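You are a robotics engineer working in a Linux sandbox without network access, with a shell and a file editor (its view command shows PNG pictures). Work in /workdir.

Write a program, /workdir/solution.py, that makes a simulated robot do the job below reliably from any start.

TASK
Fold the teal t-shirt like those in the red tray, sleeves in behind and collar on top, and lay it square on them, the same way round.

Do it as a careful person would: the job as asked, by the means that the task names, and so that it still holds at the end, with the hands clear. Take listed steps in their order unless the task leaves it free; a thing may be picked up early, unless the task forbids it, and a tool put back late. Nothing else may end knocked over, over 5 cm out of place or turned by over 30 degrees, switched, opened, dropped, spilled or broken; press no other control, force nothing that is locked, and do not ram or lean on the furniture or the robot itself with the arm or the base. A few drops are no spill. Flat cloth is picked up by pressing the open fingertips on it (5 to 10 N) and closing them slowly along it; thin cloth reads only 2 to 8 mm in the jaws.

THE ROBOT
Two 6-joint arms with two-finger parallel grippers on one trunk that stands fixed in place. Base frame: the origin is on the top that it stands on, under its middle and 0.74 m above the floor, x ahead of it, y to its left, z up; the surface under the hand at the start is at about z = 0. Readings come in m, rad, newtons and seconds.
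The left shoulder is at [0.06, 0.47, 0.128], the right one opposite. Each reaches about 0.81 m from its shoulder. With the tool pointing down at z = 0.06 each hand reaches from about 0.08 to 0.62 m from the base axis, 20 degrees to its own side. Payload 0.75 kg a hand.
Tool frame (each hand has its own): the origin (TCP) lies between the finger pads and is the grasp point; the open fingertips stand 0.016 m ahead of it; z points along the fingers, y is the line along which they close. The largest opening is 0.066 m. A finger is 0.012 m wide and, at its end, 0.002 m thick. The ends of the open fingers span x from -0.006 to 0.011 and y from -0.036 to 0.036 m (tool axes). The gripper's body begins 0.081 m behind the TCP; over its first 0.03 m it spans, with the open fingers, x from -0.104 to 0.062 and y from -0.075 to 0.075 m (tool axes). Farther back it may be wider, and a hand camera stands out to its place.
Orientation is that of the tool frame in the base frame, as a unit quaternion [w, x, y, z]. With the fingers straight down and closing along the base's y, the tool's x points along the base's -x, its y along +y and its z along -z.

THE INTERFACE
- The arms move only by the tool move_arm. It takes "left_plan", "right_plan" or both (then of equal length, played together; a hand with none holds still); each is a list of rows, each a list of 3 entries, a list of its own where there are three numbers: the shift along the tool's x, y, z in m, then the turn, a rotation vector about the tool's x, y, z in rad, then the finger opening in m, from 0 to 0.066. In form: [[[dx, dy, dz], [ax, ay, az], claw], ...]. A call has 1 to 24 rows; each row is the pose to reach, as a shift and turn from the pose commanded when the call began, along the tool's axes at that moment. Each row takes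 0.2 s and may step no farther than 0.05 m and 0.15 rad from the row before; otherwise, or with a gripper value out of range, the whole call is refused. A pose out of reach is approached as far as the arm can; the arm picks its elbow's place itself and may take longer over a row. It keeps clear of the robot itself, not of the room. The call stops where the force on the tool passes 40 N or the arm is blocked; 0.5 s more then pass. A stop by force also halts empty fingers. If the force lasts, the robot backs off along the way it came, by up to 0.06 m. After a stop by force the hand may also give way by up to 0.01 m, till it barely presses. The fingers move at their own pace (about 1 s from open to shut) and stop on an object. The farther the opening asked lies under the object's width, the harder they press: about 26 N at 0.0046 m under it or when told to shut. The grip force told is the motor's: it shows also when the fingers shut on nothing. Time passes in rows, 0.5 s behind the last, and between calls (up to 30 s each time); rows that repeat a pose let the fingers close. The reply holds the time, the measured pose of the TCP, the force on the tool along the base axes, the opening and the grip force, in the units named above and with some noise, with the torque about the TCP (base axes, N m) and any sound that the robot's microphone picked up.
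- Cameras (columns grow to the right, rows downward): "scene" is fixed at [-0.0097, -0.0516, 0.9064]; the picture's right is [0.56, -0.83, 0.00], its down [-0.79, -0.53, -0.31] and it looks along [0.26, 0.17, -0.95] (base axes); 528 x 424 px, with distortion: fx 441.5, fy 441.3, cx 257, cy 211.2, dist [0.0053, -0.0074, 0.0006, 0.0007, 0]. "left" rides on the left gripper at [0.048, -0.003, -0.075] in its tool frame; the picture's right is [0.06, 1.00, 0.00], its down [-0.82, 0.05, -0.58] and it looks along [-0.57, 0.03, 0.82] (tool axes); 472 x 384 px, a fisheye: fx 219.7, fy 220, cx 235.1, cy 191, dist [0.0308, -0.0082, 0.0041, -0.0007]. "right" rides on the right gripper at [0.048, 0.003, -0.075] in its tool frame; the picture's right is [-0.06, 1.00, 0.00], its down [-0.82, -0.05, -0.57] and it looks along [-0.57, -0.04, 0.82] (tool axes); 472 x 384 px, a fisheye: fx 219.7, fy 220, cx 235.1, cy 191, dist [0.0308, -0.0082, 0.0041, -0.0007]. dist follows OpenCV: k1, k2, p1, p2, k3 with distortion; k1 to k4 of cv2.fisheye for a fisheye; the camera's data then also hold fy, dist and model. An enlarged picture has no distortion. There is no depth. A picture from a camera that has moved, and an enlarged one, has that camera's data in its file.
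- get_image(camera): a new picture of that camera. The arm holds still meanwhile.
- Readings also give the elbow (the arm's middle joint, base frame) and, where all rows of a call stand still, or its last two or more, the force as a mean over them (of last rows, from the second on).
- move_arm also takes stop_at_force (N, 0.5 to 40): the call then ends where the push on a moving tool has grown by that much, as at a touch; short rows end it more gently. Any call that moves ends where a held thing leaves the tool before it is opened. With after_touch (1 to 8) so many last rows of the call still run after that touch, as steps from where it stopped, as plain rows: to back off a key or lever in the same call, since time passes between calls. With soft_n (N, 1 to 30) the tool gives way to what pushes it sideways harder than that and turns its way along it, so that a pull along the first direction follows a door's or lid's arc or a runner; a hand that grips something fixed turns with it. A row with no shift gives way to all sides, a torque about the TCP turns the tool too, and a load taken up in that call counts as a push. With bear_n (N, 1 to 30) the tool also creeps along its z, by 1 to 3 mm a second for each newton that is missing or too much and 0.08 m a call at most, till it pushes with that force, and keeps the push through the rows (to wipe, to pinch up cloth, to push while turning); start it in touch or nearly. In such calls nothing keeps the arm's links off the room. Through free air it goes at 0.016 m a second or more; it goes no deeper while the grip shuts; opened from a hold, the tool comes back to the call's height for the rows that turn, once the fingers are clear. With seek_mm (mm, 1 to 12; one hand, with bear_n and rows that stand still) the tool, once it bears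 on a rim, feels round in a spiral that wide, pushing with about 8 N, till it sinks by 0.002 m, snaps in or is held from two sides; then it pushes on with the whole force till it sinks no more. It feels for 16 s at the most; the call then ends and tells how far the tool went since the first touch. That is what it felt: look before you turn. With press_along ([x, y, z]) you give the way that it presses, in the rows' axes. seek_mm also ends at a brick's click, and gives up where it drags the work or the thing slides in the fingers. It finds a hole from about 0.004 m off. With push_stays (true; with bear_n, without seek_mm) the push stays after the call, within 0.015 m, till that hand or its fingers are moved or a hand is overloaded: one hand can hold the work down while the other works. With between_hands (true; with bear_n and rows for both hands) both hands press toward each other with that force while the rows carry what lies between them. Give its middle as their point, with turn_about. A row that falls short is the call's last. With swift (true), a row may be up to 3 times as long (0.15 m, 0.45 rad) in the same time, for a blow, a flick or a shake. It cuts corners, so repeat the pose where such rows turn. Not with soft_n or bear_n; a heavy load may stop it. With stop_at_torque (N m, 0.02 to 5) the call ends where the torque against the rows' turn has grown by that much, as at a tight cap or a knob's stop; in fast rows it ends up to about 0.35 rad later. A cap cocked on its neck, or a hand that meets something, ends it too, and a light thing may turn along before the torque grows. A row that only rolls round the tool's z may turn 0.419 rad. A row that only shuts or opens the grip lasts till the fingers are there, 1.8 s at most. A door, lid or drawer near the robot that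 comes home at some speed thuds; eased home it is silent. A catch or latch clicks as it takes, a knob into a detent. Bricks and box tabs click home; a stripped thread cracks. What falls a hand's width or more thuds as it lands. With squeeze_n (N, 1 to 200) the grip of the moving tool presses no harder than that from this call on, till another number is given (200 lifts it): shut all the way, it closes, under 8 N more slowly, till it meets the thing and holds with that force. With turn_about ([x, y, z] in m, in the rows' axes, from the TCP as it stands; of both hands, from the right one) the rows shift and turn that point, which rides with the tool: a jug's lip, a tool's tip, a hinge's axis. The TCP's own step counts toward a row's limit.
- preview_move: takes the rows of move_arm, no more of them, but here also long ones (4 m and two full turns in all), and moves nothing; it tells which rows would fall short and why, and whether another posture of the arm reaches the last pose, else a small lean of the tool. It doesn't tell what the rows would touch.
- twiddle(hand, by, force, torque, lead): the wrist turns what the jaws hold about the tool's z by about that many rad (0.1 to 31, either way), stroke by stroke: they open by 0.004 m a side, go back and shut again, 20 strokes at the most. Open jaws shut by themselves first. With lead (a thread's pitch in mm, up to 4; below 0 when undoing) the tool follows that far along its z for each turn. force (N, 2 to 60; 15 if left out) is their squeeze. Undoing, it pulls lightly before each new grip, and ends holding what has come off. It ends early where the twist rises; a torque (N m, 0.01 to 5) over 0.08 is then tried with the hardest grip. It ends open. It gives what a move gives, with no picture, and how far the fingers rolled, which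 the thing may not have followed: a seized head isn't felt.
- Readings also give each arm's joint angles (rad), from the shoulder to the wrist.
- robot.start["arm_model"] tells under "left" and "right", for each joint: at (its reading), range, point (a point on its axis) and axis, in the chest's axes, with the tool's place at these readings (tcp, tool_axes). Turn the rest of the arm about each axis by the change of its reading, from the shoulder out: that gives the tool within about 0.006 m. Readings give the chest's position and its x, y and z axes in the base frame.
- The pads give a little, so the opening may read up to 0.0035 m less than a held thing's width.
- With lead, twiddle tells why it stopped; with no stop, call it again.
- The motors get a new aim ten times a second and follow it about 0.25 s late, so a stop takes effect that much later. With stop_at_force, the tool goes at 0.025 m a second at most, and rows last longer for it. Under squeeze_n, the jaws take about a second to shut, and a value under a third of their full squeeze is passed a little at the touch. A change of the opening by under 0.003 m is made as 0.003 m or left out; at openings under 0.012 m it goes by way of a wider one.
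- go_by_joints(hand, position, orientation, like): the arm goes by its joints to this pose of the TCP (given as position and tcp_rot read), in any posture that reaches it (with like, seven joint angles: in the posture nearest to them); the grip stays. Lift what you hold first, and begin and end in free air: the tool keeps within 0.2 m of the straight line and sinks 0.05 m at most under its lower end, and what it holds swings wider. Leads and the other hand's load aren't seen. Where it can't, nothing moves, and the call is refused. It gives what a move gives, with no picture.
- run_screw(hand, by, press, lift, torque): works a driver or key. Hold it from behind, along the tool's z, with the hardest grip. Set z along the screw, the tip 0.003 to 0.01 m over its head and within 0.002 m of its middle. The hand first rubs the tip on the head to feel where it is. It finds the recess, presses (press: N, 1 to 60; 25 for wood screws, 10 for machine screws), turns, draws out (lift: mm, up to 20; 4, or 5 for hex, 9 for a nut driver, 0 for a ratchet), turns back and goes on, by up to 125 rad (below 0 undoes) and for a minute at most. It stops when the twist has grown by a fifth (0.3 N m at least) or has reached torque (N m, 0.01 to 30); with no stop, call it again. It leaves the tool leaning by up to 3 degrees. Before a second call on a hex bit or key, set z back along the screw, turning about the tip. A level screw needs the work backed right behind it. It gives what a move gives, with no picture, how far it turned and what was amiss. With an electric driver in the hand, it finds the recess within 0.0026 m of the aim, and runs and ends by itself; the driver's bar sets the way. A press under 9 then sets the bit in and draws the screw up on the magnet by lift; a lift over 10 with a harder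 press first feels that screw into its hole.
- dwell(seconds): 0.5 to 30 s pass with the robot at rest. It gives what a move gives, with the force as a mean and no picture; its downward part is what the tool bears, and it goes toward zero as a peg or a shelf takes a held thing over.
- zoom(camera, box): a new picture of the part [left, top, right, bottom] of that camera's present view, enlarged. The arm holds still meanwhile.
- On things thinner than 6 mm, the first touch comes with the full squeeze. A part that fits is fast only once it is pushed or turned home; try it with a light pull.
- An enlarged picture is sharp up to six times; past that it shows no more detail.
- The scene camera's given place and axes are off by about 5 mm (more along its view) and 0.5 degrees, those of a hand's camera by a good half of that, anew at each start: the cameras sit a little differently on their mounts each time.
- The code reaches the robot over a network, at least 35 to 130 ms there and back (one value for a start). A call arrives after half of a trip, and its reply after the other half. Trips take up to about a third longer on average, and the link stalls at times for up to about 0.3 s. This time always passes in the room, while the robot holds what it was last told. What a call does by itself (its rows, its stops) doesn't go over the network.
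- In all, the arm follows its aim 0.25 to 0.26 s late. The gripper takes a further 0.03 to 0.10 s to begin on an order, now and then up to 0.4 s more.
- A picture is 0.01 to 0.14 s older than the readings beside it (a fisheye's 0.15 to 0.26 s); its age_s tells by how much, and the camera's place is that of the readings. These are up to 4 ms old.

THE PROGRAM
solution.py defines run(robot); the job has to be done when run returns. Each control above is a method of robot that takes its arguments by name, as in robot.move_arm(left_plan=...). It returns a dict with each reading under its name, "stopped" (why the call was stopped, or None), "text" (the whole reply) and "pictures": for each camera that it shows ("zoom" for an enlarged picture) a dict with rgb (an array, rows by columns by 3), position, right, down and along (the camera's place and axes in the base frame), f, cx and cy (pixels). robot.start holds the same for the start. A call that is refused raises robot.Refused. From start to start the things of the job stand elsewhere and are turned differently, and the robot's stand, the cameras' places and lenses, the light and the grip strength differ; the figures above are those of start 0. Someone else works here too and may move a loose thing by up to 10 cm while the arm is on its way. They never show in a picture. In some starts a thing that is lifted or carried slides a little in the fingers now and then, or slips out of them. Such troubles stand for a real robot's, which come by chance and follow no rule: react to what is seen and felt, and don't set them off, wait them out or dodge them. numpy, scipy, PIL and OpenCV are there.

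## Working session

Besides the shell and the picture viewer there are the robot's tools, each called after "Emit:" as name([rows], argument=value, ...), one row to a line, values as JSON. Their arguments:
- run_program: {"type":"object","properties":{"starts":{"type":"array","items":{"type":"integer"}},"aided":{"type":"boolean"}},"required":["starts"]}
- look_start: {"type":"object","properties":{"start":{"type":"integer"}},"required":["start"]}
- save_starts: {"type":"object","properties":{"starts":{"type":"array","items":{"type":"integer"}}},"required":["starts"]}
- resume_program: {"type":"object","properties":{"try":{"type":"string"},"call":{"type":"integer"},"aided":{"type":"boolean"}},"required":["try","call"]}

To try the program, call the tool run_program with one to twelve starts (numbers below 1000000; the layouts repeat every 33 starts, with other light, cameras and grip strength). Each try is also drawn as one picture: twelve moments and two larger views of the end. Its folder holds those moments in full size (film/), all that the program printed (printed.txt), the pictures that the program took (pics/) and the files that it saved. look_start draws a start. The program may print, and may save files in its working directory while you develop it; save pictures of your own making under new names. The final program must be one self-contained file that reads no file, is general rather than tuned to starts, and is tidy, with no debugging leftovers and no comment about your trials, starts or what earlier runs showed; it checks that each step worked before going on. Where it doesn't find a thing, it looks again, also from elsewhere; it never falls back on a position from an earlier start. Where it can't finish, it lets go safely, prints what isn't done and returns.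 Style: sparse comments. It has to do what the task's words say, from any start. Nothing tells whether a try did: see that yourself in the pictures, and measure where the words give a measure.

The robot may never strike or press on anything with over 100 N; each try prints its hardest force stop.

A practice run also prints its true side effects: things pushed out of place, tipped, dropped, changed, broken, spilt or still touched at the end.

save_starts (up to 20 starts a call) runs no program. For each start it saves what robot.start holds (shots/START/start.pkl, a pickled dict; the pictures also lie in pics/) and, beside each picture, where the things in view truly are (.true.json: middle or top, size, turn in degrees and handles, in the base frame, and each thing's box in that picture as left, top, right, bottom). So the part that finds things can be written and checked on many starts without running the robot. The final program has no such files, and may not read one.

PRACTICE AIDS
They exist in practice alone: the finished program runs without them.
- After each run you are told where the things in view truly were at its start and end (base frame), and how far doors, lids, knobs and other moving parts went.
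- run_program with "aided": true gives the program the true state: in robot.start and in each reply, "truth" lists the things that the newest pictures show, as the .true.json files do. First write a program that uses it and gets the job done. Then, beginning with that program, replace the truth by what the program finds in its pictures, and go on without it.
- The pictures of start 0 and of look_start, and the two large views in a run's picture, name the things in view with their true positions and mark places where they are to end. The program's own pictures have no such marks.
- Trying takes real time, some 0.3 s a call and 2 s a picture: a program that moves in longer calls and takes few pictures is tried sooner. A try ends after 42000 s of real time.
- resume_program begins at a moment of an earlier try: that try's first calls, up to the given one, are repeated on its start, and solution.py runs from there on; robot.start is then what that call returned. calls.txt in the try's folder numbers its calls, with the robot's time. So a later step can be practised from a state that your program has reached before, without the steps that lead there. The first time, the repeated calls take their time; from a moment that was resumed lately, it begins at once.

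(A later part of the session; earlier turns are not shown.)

View /workdir/tmp/v.png

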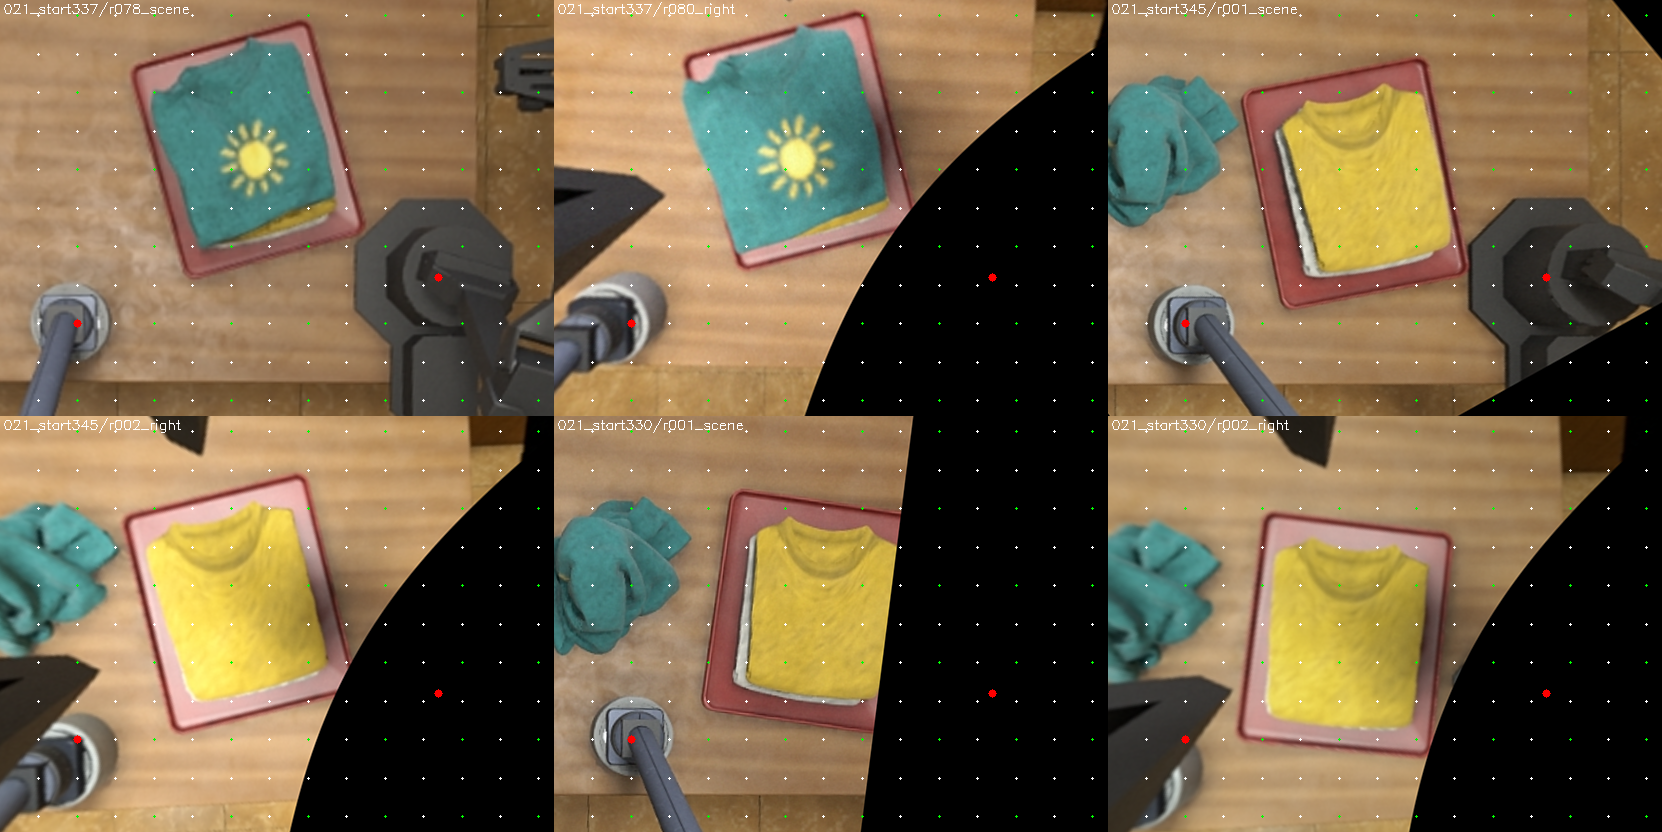

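```bash
cd /workdir && ls && wc -l src/*.py && cat src/job.py
```

```text
build.sh
exp
old
pics
runs
shots
solution.py
src
start0
tmp
  144 src/base0.py
   19 src/dev.py
  180 src/hands.py
  437 src/job.py
  185 src/motion.py
   83 src/tray.py
  268 src/vision.py
 1316 total


FOLD = 0.088
RIM_GRIP = np.array([0.08, 0.142])
AHEAD = {"left": 0.0, "right": 0.0}
INWARD, INWARD_LEAN = {"left": -np.pi / 2, "right": np.pi / 2}, 0.42
ON_PILE = PILE_TOP + 0.016
PATIENCE, LAST_START = 650, 950


def by_side(first, second, leftward=(0, 1)):
    """Deals two things, each beginning with a place, to the left and the right hand."""
    return dict(zip(HANDS, sorted((first, second), key=lambda thing: -thing[0] @ leftward)))


def arc(start, end, rise, low):
    return [(at(start + (end - start) * (1 - np.cos(t)) / 2, low * t / np.pi + rise * np.sin(t)), None)
            for t in np.linspace(0, np.pi, 9)[1:]]


def over(frame, *way):
    """A way for both hands along the frame's middle line, from (up, height) or (up, height, tilt)."""
    return [(frame.point((0, up)), height, wrap(frame.turn, np.pi), sum(tilt)) for up, height, *tilt in way]


def side_edge(view, frame, side, up):
    return side * frame.local(view.edge(frame.point((0, up)), side * frame.across))[0]


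def midway(view, frame, ups):
    return np.mean([view.edge(frame.point((0, up)), side * frame.across) for up in ups for side in (1, -1)], axis=0)


def middle_line(view, low, high):
    """The frame at the hem that runs through both places on the cloth."""
    line = Frame(low, angle(high - low))
    hem = [line.local(view.edge(line.point((across, 0)), -line.up))[1] for across in np.arange(-2, 3) * 0.02]
    return Frame(line.point((0, np.median(hem))), line.turn)


def find_neck(view, frame):
    points = TOP_PART[np.abs(TOP_PART[:, 0]) < 0.07]
    found = least_squares(lambda q: np.r_[sample(view.depth, frame.point(points + q)), 0.3 * q], [0.0, 0.0],
                          loss="soft_l1", f_scale=0.003, x_scale=0.01)
    return frame.point(found.x + [0, LENGTH])


def loose_hem(view, frame, side):
    """How far up to take this side of the hem; None if it is turned in."""
    return next((up for up in (0.06, 0.03) if side_edge(view, frame, side, up) > FOLD + 0.025), None)


def loose_sleeve(view, frame, side):
    """How far up to take this sleeve, or what else still stands out on its side; None if all is turned in."""
    points = frame.local(view.cloth) * [side, 1]
    points = points[(points[:, 1] > 0.1) & (points[:, 1] < 0.39)]
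    widest = points[:, 0].max()
    if widest > HALF:
        return np.clip(points[points[:, 0] > widest - 0.03, 1].mean() - 0.02, 0.255, 0.3)
    return min(points[points[:, 0] > widest - 0.01, 1].mean(), 0.36) if widest > FOLD + 0.036 else None


def near_foot(frame):
    return np.linalg.norm(frame.origin - SHOULDER[nearer(frame.origin)][:2]) < 0.31


class Job(Hands):
    tray = home = lay = None
    side, misses = 1, 0

    def in_time(self):
        return self.reading["time_s"] < V.get('limit', LAST_START)

    def expect(self, fine, complaint):
        """Begins again over a flaw while there is time for that."""
        if not fine:
            if self.reading["time_s"] < PATIENCE:
                raise Setback(complaint)
            print("Not as it should be:", complaint)

    def find_tray(self):
        """Finds the tray anew, with its frame pointing to the pile's collars."""
        self.park()
        scene, spots = self.picture("scene"), list(LOOKOUTS)
        rim = rim_points(scene)
        if self.tray is not None:
            spots.insert(0, self.tray.origin)
        elif len(rim) > 60:
            spots.insert(0, np.array(cv2.minAreaRect(rim.astype(np.float32))[0]))
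        for spot in spots:
            for _ in range(2):
                frame, picture, share = fit_tray([self.peer(spot, 0.35), scene])
                if frame is None:
                    break
                if share > (0.22 if self.tray and np.linalg.norm(frame.origin - spot) < 0.06 else 0.5):
                    ends = [frame, Frame(frame.origin, frame.turn + np.pi)]
                    self.tray = max(ends, key=lambda end: neckline(picture, end, PILE_TOP)
                                    if self.tray is None else end.up @ self.tray.up)
                    terr(self.tray)  #DEV
                    return
                spot = frame.origin
        raise Setback("the red tray was not found")

    def stroke(self, place, turn):
        """Takes the tray by the rim at its collar end, slides its middle to place and turns it."""
        tray, hand = self.tray, nearer(self.tray.origin)
        goal, way = Frame(place, tray.turn + turn), tray.local(place) + [turn * RIM_GRIP[1], 0]

        def awkward(p):
            room = min(np.linalg.norm(frame.point(p) - SHOULDER[hand][:2]) for frame in (tray, goal))
            return abs(p[0] * (way[1] + abs(way[0]) / 2) - p[1] * way[0]) + 2 * max(0.18 - room, 0)

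        spot = min(RIM_GRIP, RIM_GRIP * [-1, 1], key=awkward)
        rot = pinch_pose(hand, tray.point(spot), tray.up)
        if rot is None:
            raise Setback("the tray's rim is out of reach")
        swing = wrap(heading(hand, goal.point(spot)) - heading(hand, tray.point(spot)))
        if abs(roll(hand, tray.point(spot), rot) + turn - swing) > 2.5:
            rot = rot @ spin([0, 0, np.pi])

        def pose(share, height, claw=None):
            frame = Frame(tray.origin + share * (place - tray.origin), tray.turn + share * turn)
            turned_rot = spin([0, 0, share * turn]) @ rot
            return at(frame.point(spot), height) - turned_rot @ TIP, turned_rot, claw

        self.park([other for other in HANDS if other != hand])
        if not self.move({hand: [self.rise(hand, 0.13), pose(0, 0.14, 0.032), pose(0, 0.09)]}):
            return
        rim = tray.local(rim_points(self.picture(hand))) - spot
        rim = rim[(np.abs(rim) < [0.04, 0.03]).all(axis=1), 1] - (TRAY[1] / 2 - spot[1])
        log('  rim', spot, place, round(turn, 2), len(rim), np.median(rim) if len(rim) else None)  #DEV
        if len(rim) < 12 or abs(np.median(rim)) > 0.018:
            return
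        spot = spot + [0, 0.6 * np.median(rim)]
        self.home = self.home or tray
        if self.move({hand: [pose(0, 0.03), pose(0, 0.0)]}, step=0.03):
            self.move({hand: [(self.place(hand) + [0, 0, 0.001], None, None)]})
            self.grip([hand], 0.0, 200)
            if self.holding([hand]) and self.move({hand: [pose(i / 4, 0.006) for i in range(5)]}, step=0.025):
                self.tray = goal
        self.release([hand], 0.018)

    def slide_tray(self, goal, slack):
        """Slides the tray to goal; it is turned only where its corners stay clear of the arm's foot."""
        for _ in range(14):
            turn = wrap(goal.turn - self.tray.turn)
            if np.linalg.norm(goal.origin - self.tray.origin) < slack and abs(turn) < 7 * slack:
                return
            wide = abs(turn) > (0.25 if near_foot(goal) and self.tray.up[0] > 0 else 0.7)
            limit = 0.3 if near_foot(self.tray) and wide else 1.15
            self.stroke(np.array([0.36, self.side * 0.26]) if wide else goal.origin,
                        np.clip(turn + np.clip(turn / 3, -0.08, 0.08), -limit, limit))
            self.find_tray()
        raise Setback("the tray could not be slid into place")

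    def make_room(self):
        if (self.side * self.tray.point(TRAY * CORNERS)[:, 1]).min() < 0.165 or self.tray.up[0] > -0.7:
            self.slide_tray(Frame((np.clip(self.tray.origin[0], 0.34, 0.38), self.side * 0.35), np.pi), 0.035)

    def put_tray_back(self):
        if self.home is not None:
            away = unit(self.home.origin - SHOULDER[nearer(self.home.origin)][:2]) * near_foot(self.home)
            self.slide_tray(Frame(self.home.origin + 0.015 * away, self.home.turn), 0.023)

    def string_out(self, hand):
        """Lays what hangs from one hand down in a line toward the robot."""
        y = self.lay.origin[1] + SIDE[hand] * 0.03
        here, rot = self.tip(hand), upright(heading(hand, (0.3, y)))
        self.carry({hand: [(at(here, max(here[2], 0.38)), None)] + [
            (np.array([x, y, z]), rot) for x, z in ((0.46, 0.44), (0.43, 0.33), (0.3, 0.15), (0.17, 0.015))]})
        self.release([hand], 0.04)

    def let_go(self):
        """Sets down what is still held and clears the hands."""
        shut = [hand for hand in HANDS if self.claw[hand] == 0]
        bearer = [hand for hand in shut if self.holding([hand]) and self.tip(hand)[2] > 0.1
                  and hand not in self.astray][:1]
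        others = [hand for hand in shut if hand not in bearer]
        if others:
            self.release(others, 0.04)
        self.park([hand for hand in HANDS if hand not in bearer])
        for hand in bearer:
            self.string_out(hand)

    def draw_out(self):
        """Lifts the shirt with one hand from wherever it lies, on the table or on the pile, and strings it out."""
        view = self.survey(0.008)
        raised = beyond(self.tray, TRAY, view.cloth.mean(axis=0)) < 0
        if raised:
            view = self.survey(ON_PILE)
        room = -beyond(self.tray, PILE, GRID) if raised else beyond(self.tray, TRAY, GRID)
        spots = GRID[(view.depth > 0.02) & (room > 0.03) & (beyond(Frame((0.32, 0), 0), (0.8, 0.36), GRID) < 0)]
        if not len(spots):
            raise Setback("the shirt lies out of reach")
        spot = spots[np.argmax(np.linalg.norm(spots - view.cloth.mean(axis=0), axis=1))]
        hand = nearer(spot)
        self.pinch(view, {hand: (spot, along(heading(hand, spot) + np.pi / 2))}, 0.04, PILE_TOP * raised, 0.13)
        self.string_out(hand)

    def take_ends(self, view, ends, leftward=(0, 1)):
        """Pinches two ends of the shirt; after a miss, the hands come straight from their shoulders."""
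        spots = {}
        for hand, (end,) in by_side(*zip(ends), leftward).items():
            inward = unit(view.cloth[np.linalg.norm(view.cloth - end, axis=1) < 0.04].mean(axis=0) - end)
            yaw = heading(hand, end) if self.misses else angle(inward)
            spots[hand] = end + 0.024 * inward, along(yaw + np.pi / 2)
        if beyond(self.tray, TRAY, np.array([spot for spot, _ in spots.values()])).min() < 0.01:
            raise Missed("the cloth lies on the tray")
        self.pinch(view, spots, 0.04, clear=0.13, lean=0.3 if self.misses else 0.15)

    def spread(self, view, ends, leftward=(0, 1)):
        """Lifts the shirt by two ends, draws it taut and lays it away from the robot."""
        self.take_ends(view, ends, leftward)
        gap, facing = min(self.gap(), 0.44), self.grasp_line()[0]
        swing = [(self.lay.point((0, 0.22)), 0.16, facing / 2, 0)] if abs(facing) > 1 else []
        self.tow(gap, AHEAD, swing + over(self.lay, (0.18, 0.2), (0.09, 0.4)))
        fault(self, 'slip1')  #DEV
        while gap < 0.425:
            gap += 0.04 if gap < 0.37 else 0.02
            self.tow(gap, AHEAD, over(self.lay, (0.09, 0.4)))
            if np.linalg.norm(self.aim["left"] - self.aim["right"]) \
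                    - np.linalg.norm(self.place("left") - self.place("right")) > 0.019:
                break
        self.tow(gap - 0.015, AHEAD, over(self.lay, (0.085, 0.35), (0.12, 0.28), (0.2, 0.18), (0.375, 0.014)))
        self.release(HANDS, 0.04)

    def turn_sideways(self, view, frame):
        """Lays the shirt crosswise by its sleeves, so that each hand can take the other's; gives their places."""
        self.take_ends(view, find_sleeves(view, frame))
        way = [(np.array([0.33, -self.side * y]), height, self.side * turn * np.pi / 2, 0) for y, height, turn in (
            (0.085, 0.2, 0), (0.13, 0.38, 0.5), (0.2, 0.38, 1), (0.18, 0.27, 1), (0.11, 0.15, 1), (-0.02, 0.014, 1))]
        self.tow(0.31, AHEAD, way)
        self.release(HANDS, 0.04)
        return [way[-1][0] + [x, self.side * 0.03] for x in (-0.2, 0.2)]

    def lay_by_hem(self, view, frame):
        """Hangs the shirt by the corners of its hem and lays it down toward the robot."""
        outline, spots = frame.local(view.outline), []
        for side in (1, -1):
            corner = outline[np.argmax(outline @ [side, -1])]
            up = frame.local(view.edge(frame.point((corner[0] - side * 0.02, 0.05)), -frame.up))[1] + 0.008
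            spots.append((frame.point((side * (side_edge(view, frame, side, up + 0.02) - 0.01), up)), frame.across))
        self.pinch(view, by_side(*spots), 0.032, lean=-0.3 if frame.origin[0] < 0.12 else 0)
        facing, yaws = self.grasp_line()
        way = [(frame.point((0, 0.14)), 0.2, facing, 0)] + over(
            self.lay, (0.32, 0.475), (0.45, 0.445), (0.41, 0.345), (0.25, 0.155), (0.09, 0.035, 0.15), (0.008, 0.008, 0.3))
        if V.get('fault') == 'slip2': self.tow(2 * HALF - 0.034, yaws, way[:2]); fault(self, 'slip2')  #DEV
        self.tow(2 * HALF - 0.034, yaws, way)
        self.release(HANDS)

    def flatten(self):
        """Brings the shirt flat and face down with its hem toward the robot; gives the view and its frame."""
        done, self.misses = ["heaped"], 0
        while self.in_time():
            view = self.survey(0.008 if done[-1] == "heaped" else 0.004)
            frame, share = find_hem(view)
            seen(self, view, 's', 'hem', share, done[-4:])  #DEV
            whole = fit(view, frame, np.r_[HEM_PART, TOP_PART]) if share > 0.78 else None
            flat = whole and np.percentile(misfit(view, whole, TOP_PART), 70) < 0.012 and whole.up @ self.lay.up > 0.95
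            motif = view.layer(lambda picture: colours(picture)["yellow"])[view.depth > 0.03].sum() * CELL ** 2
            if whole: log('flat', np.percentile(misfit(view, whole, TOP_PART), 70), 'sun', motif, whole.origin, whole.turn)  #DEV
            try:
                if self.misses == 3:
                    self.draw_out()
                    done.append("heaped")
                elif done[-1] == "sideways":
                    self.spread(view, [nearest(view.outline, sleeve) for sleeve in sleeves], (self.side, 0))
                    done.append("spread")
                elif flat and motif > 0.0004:
                    sleeves = self.turn_sideways(view, whole)
                    done.append("sideways")
                elif flat and np.linalg.norm(whole.origin - self.lay.origin) < 0.04 and abs(wrap(whole.turn)) < 0.12:
                    return view, whole
                elif whole and done[-2:] != ["laid"] * 2:
                    self.lay_by_hem(view, frame)
                    done.append("laid")
                else:
                    self.spread(view, find_sleeves(view, self.lay) if done[-1] == "laid"
                                else find_corners(view, self.lay) if done[-1] == "spread" else find_ends(view))
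                    done.append("spread")
                self.misses = 0
            except Missed as e:
                log('MISSED', e)  #DEV
                self.misses = (self.misses + 1) % 4
                self.let_go()
        raise Setback("the shirt could not be laid flat")

    def turn_in(self, view, frame, side, up):
        """Takes the side's edge at that height and turns it over the fold line."""
        hand, edge = HANDS[::side][0], side_edge(view, frame, side, up)
        bite, slant = (0.03, 0.01) if up > 0.2 else (0.024, 0.0)
        start = frame.point((side * (edge - bite / 2 + 0.004), up))
        end = frame.point((side * (2 * FOLD - edge + 0.016), up + slant))
        shift = self.pinch(view, {hand: (start, frame.across)}, bite + 0.008)
        self.carry({hand: arc(self.tip(hand)[:2], end + shift, 0.33 * np.linalg.norm(end - start), 0.016)}, step=0.035)
        log('  pull', side, np.array([edge, up]), frame.local(end), frame.local(self.reached(hand) - shift), self.holding([hand]))  #DEV
        self.release([hand], 0.02)

    def fold_down(self, view, strip):
        """Lifts the shoulders, which draws the strip out, and lays them just beyond the hem."""
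        across = np.clip(min(side_edge(view, strip, side, 0.38) for side in (1, -1)) - 0.014, 0.058, 0.075)
        tops = [strip.local(view.edge(strip.point((side * across, 0.35)), strip.up))[1] for side in (1, -1)]
        top, slant = np.mean(tops) - 0.012, np.clip((tops[0] - tops[1]) / 2, -0.008, 0.008)
        spots = [(strip.point((side * across, top + side * slant)), strip.up) for side in (1, -1)]
        shift = self.pinch(view, by_side(*spots), 0.044, lean=INWARD_LEAN, tilt=0.06 * at(strip.across, 0))
        gap, line = self.gap() + 0.002, Frame(strip.origin + shift, strip.turn)
        self.tow(gap, INWARD, over(line, (top + 0.005, 0.05, 0.06), (top + 0.02, 0.19)), INWARD_LEAN, 0.035)
        lifted, panel = View(self.picture("scene"), 0.006), Frame(strip.point((0, 0.115)), strip.turn)
        if not np.any(beyond(Frame(strip.point((0, 0.17)), strip.turn), (0.24, 0.16), lifted.cut) < 0):
            hem = strip.local(lifted.edge(strip.point((0, 0.22)), -strip.up))[1]
            if abs(hem - 0.12) > 0.06:
                raise Setback("the strip did not follow its shoulders")
            panel = middle_line(lifted, midway(lifted, strip, (hem + 0.025, hem + 0.05)),
                                midway(lifted, strip, (hem + 0.12, hem + 0.15)))
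        log('drag', 'tops', np.array(tops), 'gap', gap, 'panel', strip.local(panel.origin), wrap(panel.turn - strip.turn))  #DEV
        line = Frame(panel.point((0, -0.025)) + shift, panel.turn)
        self.tow(gap, INWARD, over(line, (0.23, 0.19), (0.12, 0.145), (0.035, 0.075, -0.3), (0, 0.028, -0.3)),
                 INWARD_LEAN, 0.04)
        self.release(HANDS, 0.03)

    def fold(self, view, frame):
        """Turns in the corners of the hem, then the sleeves, and folds the strip in half."""
        for _ in range(8):
            if sample(view.depth, frame.point([(0, 0.06), (0, 0.2), (0, 0.37)])).min() < 0.025:
                raise Setback("the shirt no longer lies straight")
            pulls = {side: loose_hem(view, frame, side) for side in (1, -1)}
            if not any(pulls.values()):
                frame = middle_line(view, midway(view, frame, (0.03, 0.06, 0.09)), find_neck(view, frame))
                pulls = {side: loose_sleeve(view, frame, side) for side in (1, -1)}
            edges(view, frame)  #DEV
            try:
                if not any(pulls.values()):
                    halves = [side_edge(view, frame, side, up) for side in (1, -1) for up in np.arange(0.03, 0.37, 0.03)]
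                    self.expect(min(halves) > FOLD - 0.026, "a side is turned in too far")
                    fault(self, 'strip')  #DEV
                    return self.fold_down(view, frame)
                for side, up in pulls.items():
                    if up:
                        self.turn_in(view, frame, side, up)
                view = self.survey(0.006)
            except Missed as e:
                log('MISSED', e)  #DEV
                self.let_go()
                old, view = view, self.survey(0.006)
                moved = view.cloth.mean(axis=0) - old.cloth.mean(axis=0)
                frame = follow(old, frame, view, Frame(frame.origin + moved, frame.turn))[0]
            seen(self, view, 'f')  #DEV
        raise Setback("the sides would not stay turned in")

    def draw_onto_pile(self, view):
        """Draws the bundle onto the pile by its fold; its open end trails all the way, which keeps it shut."""
        bundle, (_, length) = rectangle(view.outline, self.lay.turn)
        spots = [(view.edge(bundle.point((across, 0)), bundle.up) - 0.008 * bundle.up, bundle.up)
                 for across in (0.068, -0.068)]
        shift = self.pinch(view, by_side(*spots), 0.04, lean=INWARD_LEAN)
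        gap, pile = self.gap() + 0.002, tray_in(view.pictures[0], self.tray)
        line = Frame(pile.origin + shift, pile.turn)
        self.tow(gap, INWARD, over(bundle, (length / 2 - 0.03, 0.07), (length / 2 - 0.125, 0.125))
                 + over(Frame(line.origin + [0, self.side * 0.03], line.turn), (0.17, 0.14)), INWARD_LEAN, 0.035)
        fault(self, 'slip3')  #DEV
        self.tow(gap, INWARD, over(line, (0.08, 0.185), (0.02, 0.17), (-0.045, 0.09)), INWARD_LEAN, 0.03)
        for to_go, up, height in ((0.053, -0.08, 0.031), (0.018, -0.098, 0.024)):
            guess = Frame(pile.point((0, to_go)), pile.turn + np.pi)
            now, share = follow(view, bundle, View(self.picture("scene"), ON_PILE), guess)
            aside, skew = np.clip(pile.local(now.origin)[0], -0.03, 0.03), np.clip(now.turn - guess.turn, -0.15, 0.15)
            log('  steer', up, pile.local(now.origin) - [0, to_go], round(np.degrees(skew), 1), 'share', round(share, 2))  #DEV
            trust = np.clip((share - 0.2) / 0.15, 0, 1) * (np.linalg.norm(now.origin - guess.origin) < 0.06)
            line = Frame(line.point((-trust * aside, 0)), line.turn - 0.7 * trust * skew)
            self.tow(gap, INWARD, over(line, (up, PILE_TOP + height)), INWARD_LEAN, 0.02)
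        self.release(HANDS, 0.03, back=0.005, lift=0.07)

    def stack(self):
        """Checks the folded shirt, brings the tray next to it and lays it on the pile."""
        view = self.survey(0.012)
        bundle, size = rectangle(view.outline, self.lay.turn)
        stray = beyond(bundle, size, view.outline)
        seen(self, view, 'folded', 'bundle', bundle.origin, np.degrees(bundle.turn).round(1), size, stray.max().round(3), stray.min().round(3), stray.std().round(4))  #DEV
        self.expect(np.abs(size - PILE).max() < 0.026 and stray.max() < 0.02 and stray.std() < 0.01,
                    "the folded shirt is not square")
        fault(self, 'bundle')  #DEV
        self.find_tray()
        self.slide_tray(Frame((0.36, self.side * ((self.side * view.outline[:, 1]).max() + 0.165)), np.pi), 0.025)
        for _ in range(3):
            try:
                view = self.survey(0.012)
                seen(self, view, 'bundle')  #DEV
                return self.draw_onto_pile(view)
            except Missed as e:
                log('MISSED', e)  #DEV
                self.let_go()
        raise Setback("the folded shirt could not be picked up")

    def inspect(self):
        view = self.survey(ON_PILE)
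        pile = tray_in(view.pictures[0], self.tray)
        shirt, size = rectangle(view.outline, pile.turn)
        off = np.abs(pile.local(shirt.point(size * CORNERS)) - PILE * CORNERS).max()
        seen(self, view, 'pile', 'INSPECT', pile.local(shirt.origin), np.degrees(wrap(shirt.turn - pile.turn)).round(1), size, 'off', off.round(3), 'out', beyond(shirt, size, view.outline).max().round(3)); final(self)  #DEV
        fault(self, 'pile')  #DEV
        self.expect(off < 0.032 and beyond(shirt, size, view.outline).max() < 0.022,
                    "the shirt does not lie square on the pile")

    def fold_and_stack(self):
        self.find_tray()
        self.side = SIDE[nearer(self.tray.origin)]
        self.lay = Frame((0.08, -self.side * 0.085), 0)
        for attempt in range(6):
            try:
                if attempt:
                    self.find_tray()
                    if np.mean(beyond(self.tray, TRAY, self.survey(0.008).cloth) < 0) > 0.05:
                        self.draw_out()
                self.make_room()
                self.fold(*self.flatten())
                self.stack()
                return self.inspect()
            except Setback as setback:
                log('SETBACK', setback, self.reading['time_s'], self.reading['stopped'])  #DEV
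                print("Setback:", setback)
                self.let_go()
                if not self.in_time():
                    break
        raise Setback("the shirt is not folded and stacked")


def run(robot):
    job = Job(robot)
    begin(job)  #DEV
    for step in (job.fold_and_stack, job.put_tray_back):
        try:
            step()
        except (Setback, robot.Refused, ValueError, cv2.error) as trouble:
            log('GAVE UP', __import__('traceback').format_exc())  #DEV
            print("Not done:", trouble)
            job.let_go()
    job.park()
    if job.tray: final(job)  #DEV
```

```bash
cd /workdir && cat src/motion.py src/dev.py exp/common3.py exp/e15.py build.sh
```

```text
import numpy as np
import cv2
from scipy import ndimage
from scipy.optimize import least_squares, minimize
from scipy.spatial.transform import Rotation, Slerp

HANDS = ("left", "right")
SHOULDER = {"left": np.array([0.06, 0.47, 0.128]), "right": np.array([0.06, -0.47, 0.128])}
UPPER_ARM, FOREARM, HAND = 0.306, 0.3, 0.2
TIP = np.array([0.004, 0, 0.016])


def at(p, z):
    return np.array([p[0], p[1], z], float)


def unit(v):
    return np.asarray(v, float) / max(np.linalg.norm(v), 1e-9)


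def angle(v):
    return np.arctan2(v[1], v[0])


def along(a):
    return np.array([np.cos(a), np.sin(a)])


def wrap(a, period=2 * np.pi):
    return (a + period / 2) % period - period / 2


def heading(hand, p):
    return angle(np.asarray(p)[:2] - SHOULDER[hand][:2])


def spin(axis):
    return Rotation.from_rotvec(axis).as_matrix()


def upright(yaw, lean=0.0):
    """Fingers down and closing across yaw; lean tips them toward yaw."""
    return Rotation.from_euler("ZY", [yaw, np.pi - lean]).as_matrix()


def yaw_of(rot):
    return angle(rot[:, 1]) - np.pi / 2


def roll(hand, p, rot):
    """How far the wrist is rolled from its middle."""
    return wrap(yaw_of(rot) - heading(hand, p))


def stiffness(hand, p):
    """Newtons that the arm presses down with at p for each metre that it is held back."""
    return np.clip(150 / np.sum((p[:2] - SHOULDER[hand][:2]) ** 2), 800, 3000)


def in_reach(hand, p, fingers):
    """Whether the arm gets to p with the fingers pointing along each row of fingers."""
    wrist = p - HAND * fingers - SHOULDER[hand]
    flat, far = np.hypot(wrist[:, 0], wrist[:, 1]), np.linalg.norm(wrist, axis=1)
    rise = np.arctan2(wrist[:, 2], flat) + np.arccos(np.clip(
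        (UPPER_ARM ** 2 + far ** 2 - FOREARM ** 2) / (2 * UPPER_ARM * far), -1, 1))
    elbow = UPPER_ARM * np.c_[wrist[:, :2] * (np.cos(rise) / flat)[:, None], np.sin(rise)]
    bend = np.sum((wrist - elbow) * fingers, axis=1) / FOREARM
    return (far < 0.585) & (far > 0.16) & (bend > np.cos(1.95))


def reaching(hand, p, rot):
    """rot, tipped away from the shoulder as little as is needed to get to p."""
    if in_reach(hand, p, rot[None, :, 2])[0]:
        return rot
    side = at(along(heading(hand, p) - np.pi / 2), 0)
    turns = Rotation.from_rotvec(np.arange(0, 1.9, 0.01)[:, None] * side)
    fingers = turns.apply(rot[:, 2])
    good = in_reach(hand, p, fingers)
    best = np.argmax(good) if good.any() else np.argmax(fingers @ (p - SHOULDER[hand]))
    return turns[int(best)].as_matrix() @ rot


def pinch_pose(hand, xy, closing, least_lean=0.0, tilt=(0, 0, 0)):
    """The orientation nearest to the wanted closing line that sets both fingertips down at xy."""
    ahead = heading(hand, xy)
    off = wrap(angle(closing) - np.pi / 2 - 0.75 * ahead, np.pi) - 0.25 * ahead
    leans = np.arange(least_lean, 0.8, 0.02)
    for share in np.linspace(1, 0, 11):
        yaw = ahead + off * share
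        fingers = np.c_[np.sin(leans)[:, None] * along(yaw), -np.cos(leans)] @ spin(tilt).T
        good = in_reach(hand, at(xy, 0.04), fingers) & (leans < max(0.8 - 0.25 * share, least_lean + 0.2))
        if good.any():
            return spin(tilt) @ upright(yaw, leans[np.argmax(good)])
    return None


class Arms:
    def __init__(self, robot):
        self.robot, self.reading = robot, robot.start
        self.aim, self.rot, self.claw, self.astray = {}, {}, {}, set()
        for hand in HANDS:
            self.resync(hand)
            self.claw[hand] = min(self.width(hand), 0.066)

    def place(self, hand):
        return np.array(self.reading[hand + "_position"])

    def facing(self, hand):
        return Rotation.from_quat(np.roll(self.reading[hand + "_tcp_rot"], -1)).as_matrix()

    def width(self, hand):
        return self.reading[hand + "_grip_width"]

    def force(self, hand):
        return np.array(self.reading[hand + "_force"])

    def resync(self, hand):
        self.aim[hand], self.rot[hand] = self.place(hand), self.facing(hand)

    def play(self, rows, **options):
        """Runs rows of (place, orientation, opening) for each hand; False if they were cut short."""
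        for first in range(0, len(next(iter(rows.values()))), 24):
            part = {hand: rows[hand][first:first + 24] for hand in rows}
            plans = {hand + "_plan": [[(self.rot[hand].T @ (p - self.aim[hand])).tolist(),
                                       Rotation.from_matrix(self.rot[hand].T @ rot).as_rotvec().tolist(),
                                       float(claw)] for p, rot, claw in part[hand]] for hand in part}
            self.reading = self.robot.move_arm(**plans, **options)
            for hand in part:
                self.aim[hand], self.rot[hand], self.claw[hand] = part[hand][-1]
            log_move(self, part)  #DEV
            self.astray |= {hand for hand in part if np.linalg.norm(self.place(hand) - self.aim[hand]) > 0.04
                            or Rotation.from_matrix(self.facing(hand) @ self.rot[hand].T).magnitude() > 0.14}
            if self.reading["stopped"] or self.astray & set(part):
                for hand in part:
                    self.resync(hand)
                return False
        return True

    def reset(self, hand, place, rot):
        """Goes to the pose with the elbow up and the wrist bent down."""
        like = [-heading(hand, place), -0.55, 0, 2.18, 0, 1.52, -heading(hand, place)]
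        try:
            self.reading = self.robot.go_by_joints(hand=hand, position=list(place), like=like,
                                                   orientation=np.roll(Rotation.from_matrix(rot).as_quat(), 1).tolist())
        except self.robot.Refused:
            return
        self.aim[hand], self.rot[hand] = np.array(place), rot
        self.astray.discard(hand)
        log_move(self, {hand: []})  #DEV
        if self.reading["stopped"]:
            self.resync(hand)

    def route(self, ways, step=0.047):
        """Rows through each hand's waypoints (place, orientation, opening); None keeps an entry."""
        count = max(len(way) for way in ways.values())
        dense, cost = {}, np.full(6 * count, 1e-6)
        for hand, way in ways.items():
            last = (self.aim[hand], self.rot[hand], self.claw[hand])
            poses = [last]
            for point in list(way) + [(None, None, None)] * (count - len(way)):
                p, rot, claw = (old if new is None else new for old, new in zip(last, point))
                p, turn = np.asarray(p, float), Rotation.from_matrix(last[1].T @ rot).as_rotvec()
                swing = wrap(heading(hand, p) - heading(hand, last[0]))
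                if abs(swing + roll(hand, p, rot) - roll(hand, *last[:2])) > np.pi and np.linalg.norm(turn) > 2:
                    turn -= 2 * np.pi * unit(turn)
                for t in np.arange(1, 7) / 6:
                    q = last[0] + (p - last[0]) * t
                    poses.append((q, reaching(hand, q, last[1] @ spin(turn * t)), claw))
                last = (p, rot, claw)
            places, rots = np.array([p[0] for p in poses]), Rotation.from_matrix([p[1] for p in poses])
            cost = np.maximum.reduce([cost, np.linalg.norm(np.diff(places, axis=0), axis=1) / step,
                                      (rots[:-1].inv() * rots[1:]).magnitude() / max(0.145, 3 * step)])
            dense[hand] = places, rots, [p[2] for p in poses]
        clock = np.r_[0, np.cumsum(cost)]
        ticks = np.linspace(0, clock[-1], int(np.ceil(clock[-1])) + 1)[1:]
        return {hand: list(zip(np.stack([np.interp(ticks, clock, c) for c in places.T], axis=1),
                               Slerp(clock, rots)(ticks).as_matrix(),
                               [claws[i] for i in np.searchsorted(clock, ticks)]))
                for hand, (places, rots, claws) in dense.items()}

    def move(self, ways, step=0.047, **options):
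        return self.play(self.route(ways, step), **options)

    def grip(self, hands, claw, squeeze=15):
        return self.play({hand: [(self.aim[hand], self.rot[hand], claw)] for hand in hands}, squeeze_n=squeeze)
import time as _time, pickle as _pickle, builtins as _builtins
_D={'f':None,'n':0,'t0':_time.time(),'truth':None}
def log(*a):
    if _D['f'] is None: _D['f']=open('log.txt','w')
    with np.printoptions(precision=3,suppress=True,linewidth=200): _builtins.print(*a,file=_D['f'],flush=True)
def log_move(s,part):
    L=s.reading; _D['calls']=_D.get('calls',0)+1
    log(f"  mv{_D['calls']} t={L['time_s']} w={_time.time()-_D['t0']:.0f} n={len(next(iter(part.values())))}",L['stopped'] or '',
        *[f"| {h[0]} {np.round(s.place(h),3).tolist()} e{np.round(1000*(s.place(h)-s.aim[h])).astype(int).tolist()} r{np.degrees(Rotation.from_matrix(s.facing(h)@s.rot[h].T).magnitude()):.0f} F{np.round(s.force(h)).astype(int).tolist()} g{1000*s.width(h):.1f}/{L[h+'_grip_force']:.0f}" for h in part])
    if L['stopped'] or any(np.linalg.norm(s.place(h)-s.aim[h])>0.022 for h in part): log('   TEXT',L['text'].split('time_s')[0][:400],L['text'][-300:].replace(chr(10),' '))
def keep(arms,r,name):
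    _D['n']+=1; _D['calls']=_D.get('calls',0)+1; _D['truth']=r.get('truth')
    r=dict(r); r['pictures']={k:{a:b for a,b in p.items() if a!='masks'} for k,p in r['pictures'].items()}; r['readings']={k:v for k,v in arms.reading.items() if k not in('pictures','truth','text')}
    _pickle.dump(r,open(f"r{_D['n']:03d}_{name}.pkl",'wb'))
    log(f"  pic{_D['n']} call{_D['calls']} {name}")
def shot(arms,cam,name=None,box=None):
    r=arms.robot.get_image(camera=cam) if box is None else arms.robot.zoom(camera=cam,box=[int(x) for x in box])
    keep(arms,r,name or cam); return r['pictures'][cam if box is None else 'zoom']
def truth(name='teal'): return ([t for t in _D['truth'] or [] if name in t['name']]+[None])[0]

V={}
def terr(fr):
    t=truth('tray')
    if t: log('  TRAY err',1000*(fr.origin-t['centre'][:2]),np.degrees(wrap(fr.turn-np.radians(t['yaw']+90))).round(1),t['centre'],t['yaw'])
def seen(A,view,name,*a):
    log('LOOK',name,round(view.area,4),len(view.pictures),*a,{k:v for k,v in (truth() or {}).items() if k in('top_z','lies_open')}); keep(A,{'pictures':{'scene':{k:v for k,v in view.pictures[0].items() if k!='masks'}},'truth':_D['truth']},'V'+name); _D['calls']-=1
def final(A):
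    A.park(); c=shot(A,'scene','end'); u,v=pixels(c,np.array([at(A.tray.point(p),z) for p in TRAY/2*[[1,1],[1,-1],[-1,1],[-1,-1]] for z in(0,.07)]))
    box=[max(u.min()-12,0),max(v.min()-12,0),min(u.max()+12,527),min(v.max()+12,423)]
    if box[2]-box[0]>60 and box[3]-box[1]>60: shot(A,'scene','Zend',box)
LAY={0: (0.205, 0.037), 1: (0.224, -0.034), 2: (0.281, -0.073), 3: (0.356, -0.089), 4: (0.323, -0.081), 5: (0.417, -0.047), 6: (0.416, 0.083), 7: (0.22, 0.065), 8: (0.415, 0.014), 9: (0.257, -0.011), 10: (0.356, -0.061), 11: (0.376, -0.08), 12: (0.357, -0.087), 13: (0.326, -0.056), 14: (0.303, 0.013), 15: (0.225, 0.056), 16: (0.374, -0.125), 17: (0.306, -0.056), 18: (0.285, 0.036), 19: (0.293, -0.123), 20: (0.332, -0.044), 21: (0.22, -0.035), 22: (0.366, -0.098), 23: (0.351, 0.033), 24: (0.298, -0.092), 25: (0.323, -0.047), 26: (0.283, -0.013), 27: (0.32, -0.018), 28: (0.324, 0.049), 29: (0.348, -0.016), 30: (0.269, 0.011), 31: (0.434, -0.06), 32: (0.29, 0.013)}
def begin(A):
    V.clear(); T=_D['truth']=A.robot.start.get('truth')
    if T and TABLE:
        k=min(LAY,key=lambda k:np.hypot(LAY[k][0]-T[0]['centre'][0],LAY[k][1]-T[0]['centre'][1])); V.update(TABLE.get(k,{})); log('layout',k,V)
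def fault(A,name):
    if V.get('fault')==name:
        V['fault']=None; log('FAULT',name)
        if name.startswith('slip'): A.grip([V.get('hand','right')],0.02)
        raise Setback('injected '+name)
def edges(view,frame):
    for s in (1,-1): log('  edges', s, np.array([side_edge(view, frame, s, up) for up in (0.025, 0.06, 0.12, 0.2, 0.29, 0.34, 0.38)]))
TABLE={0:dict(limit=330),7:dict(limit=330),15:dict(limit=330),8:dict(fault='pile',limit=400),2:dict(fault='strip',limit=330),12:dict(fault='slip3',limit=380)}
#!/bin/bash
cd /workdir; cat src/motion.py src/dev.py src/vision.py src/tray.py src/hands.py "$@" > solution.py
```

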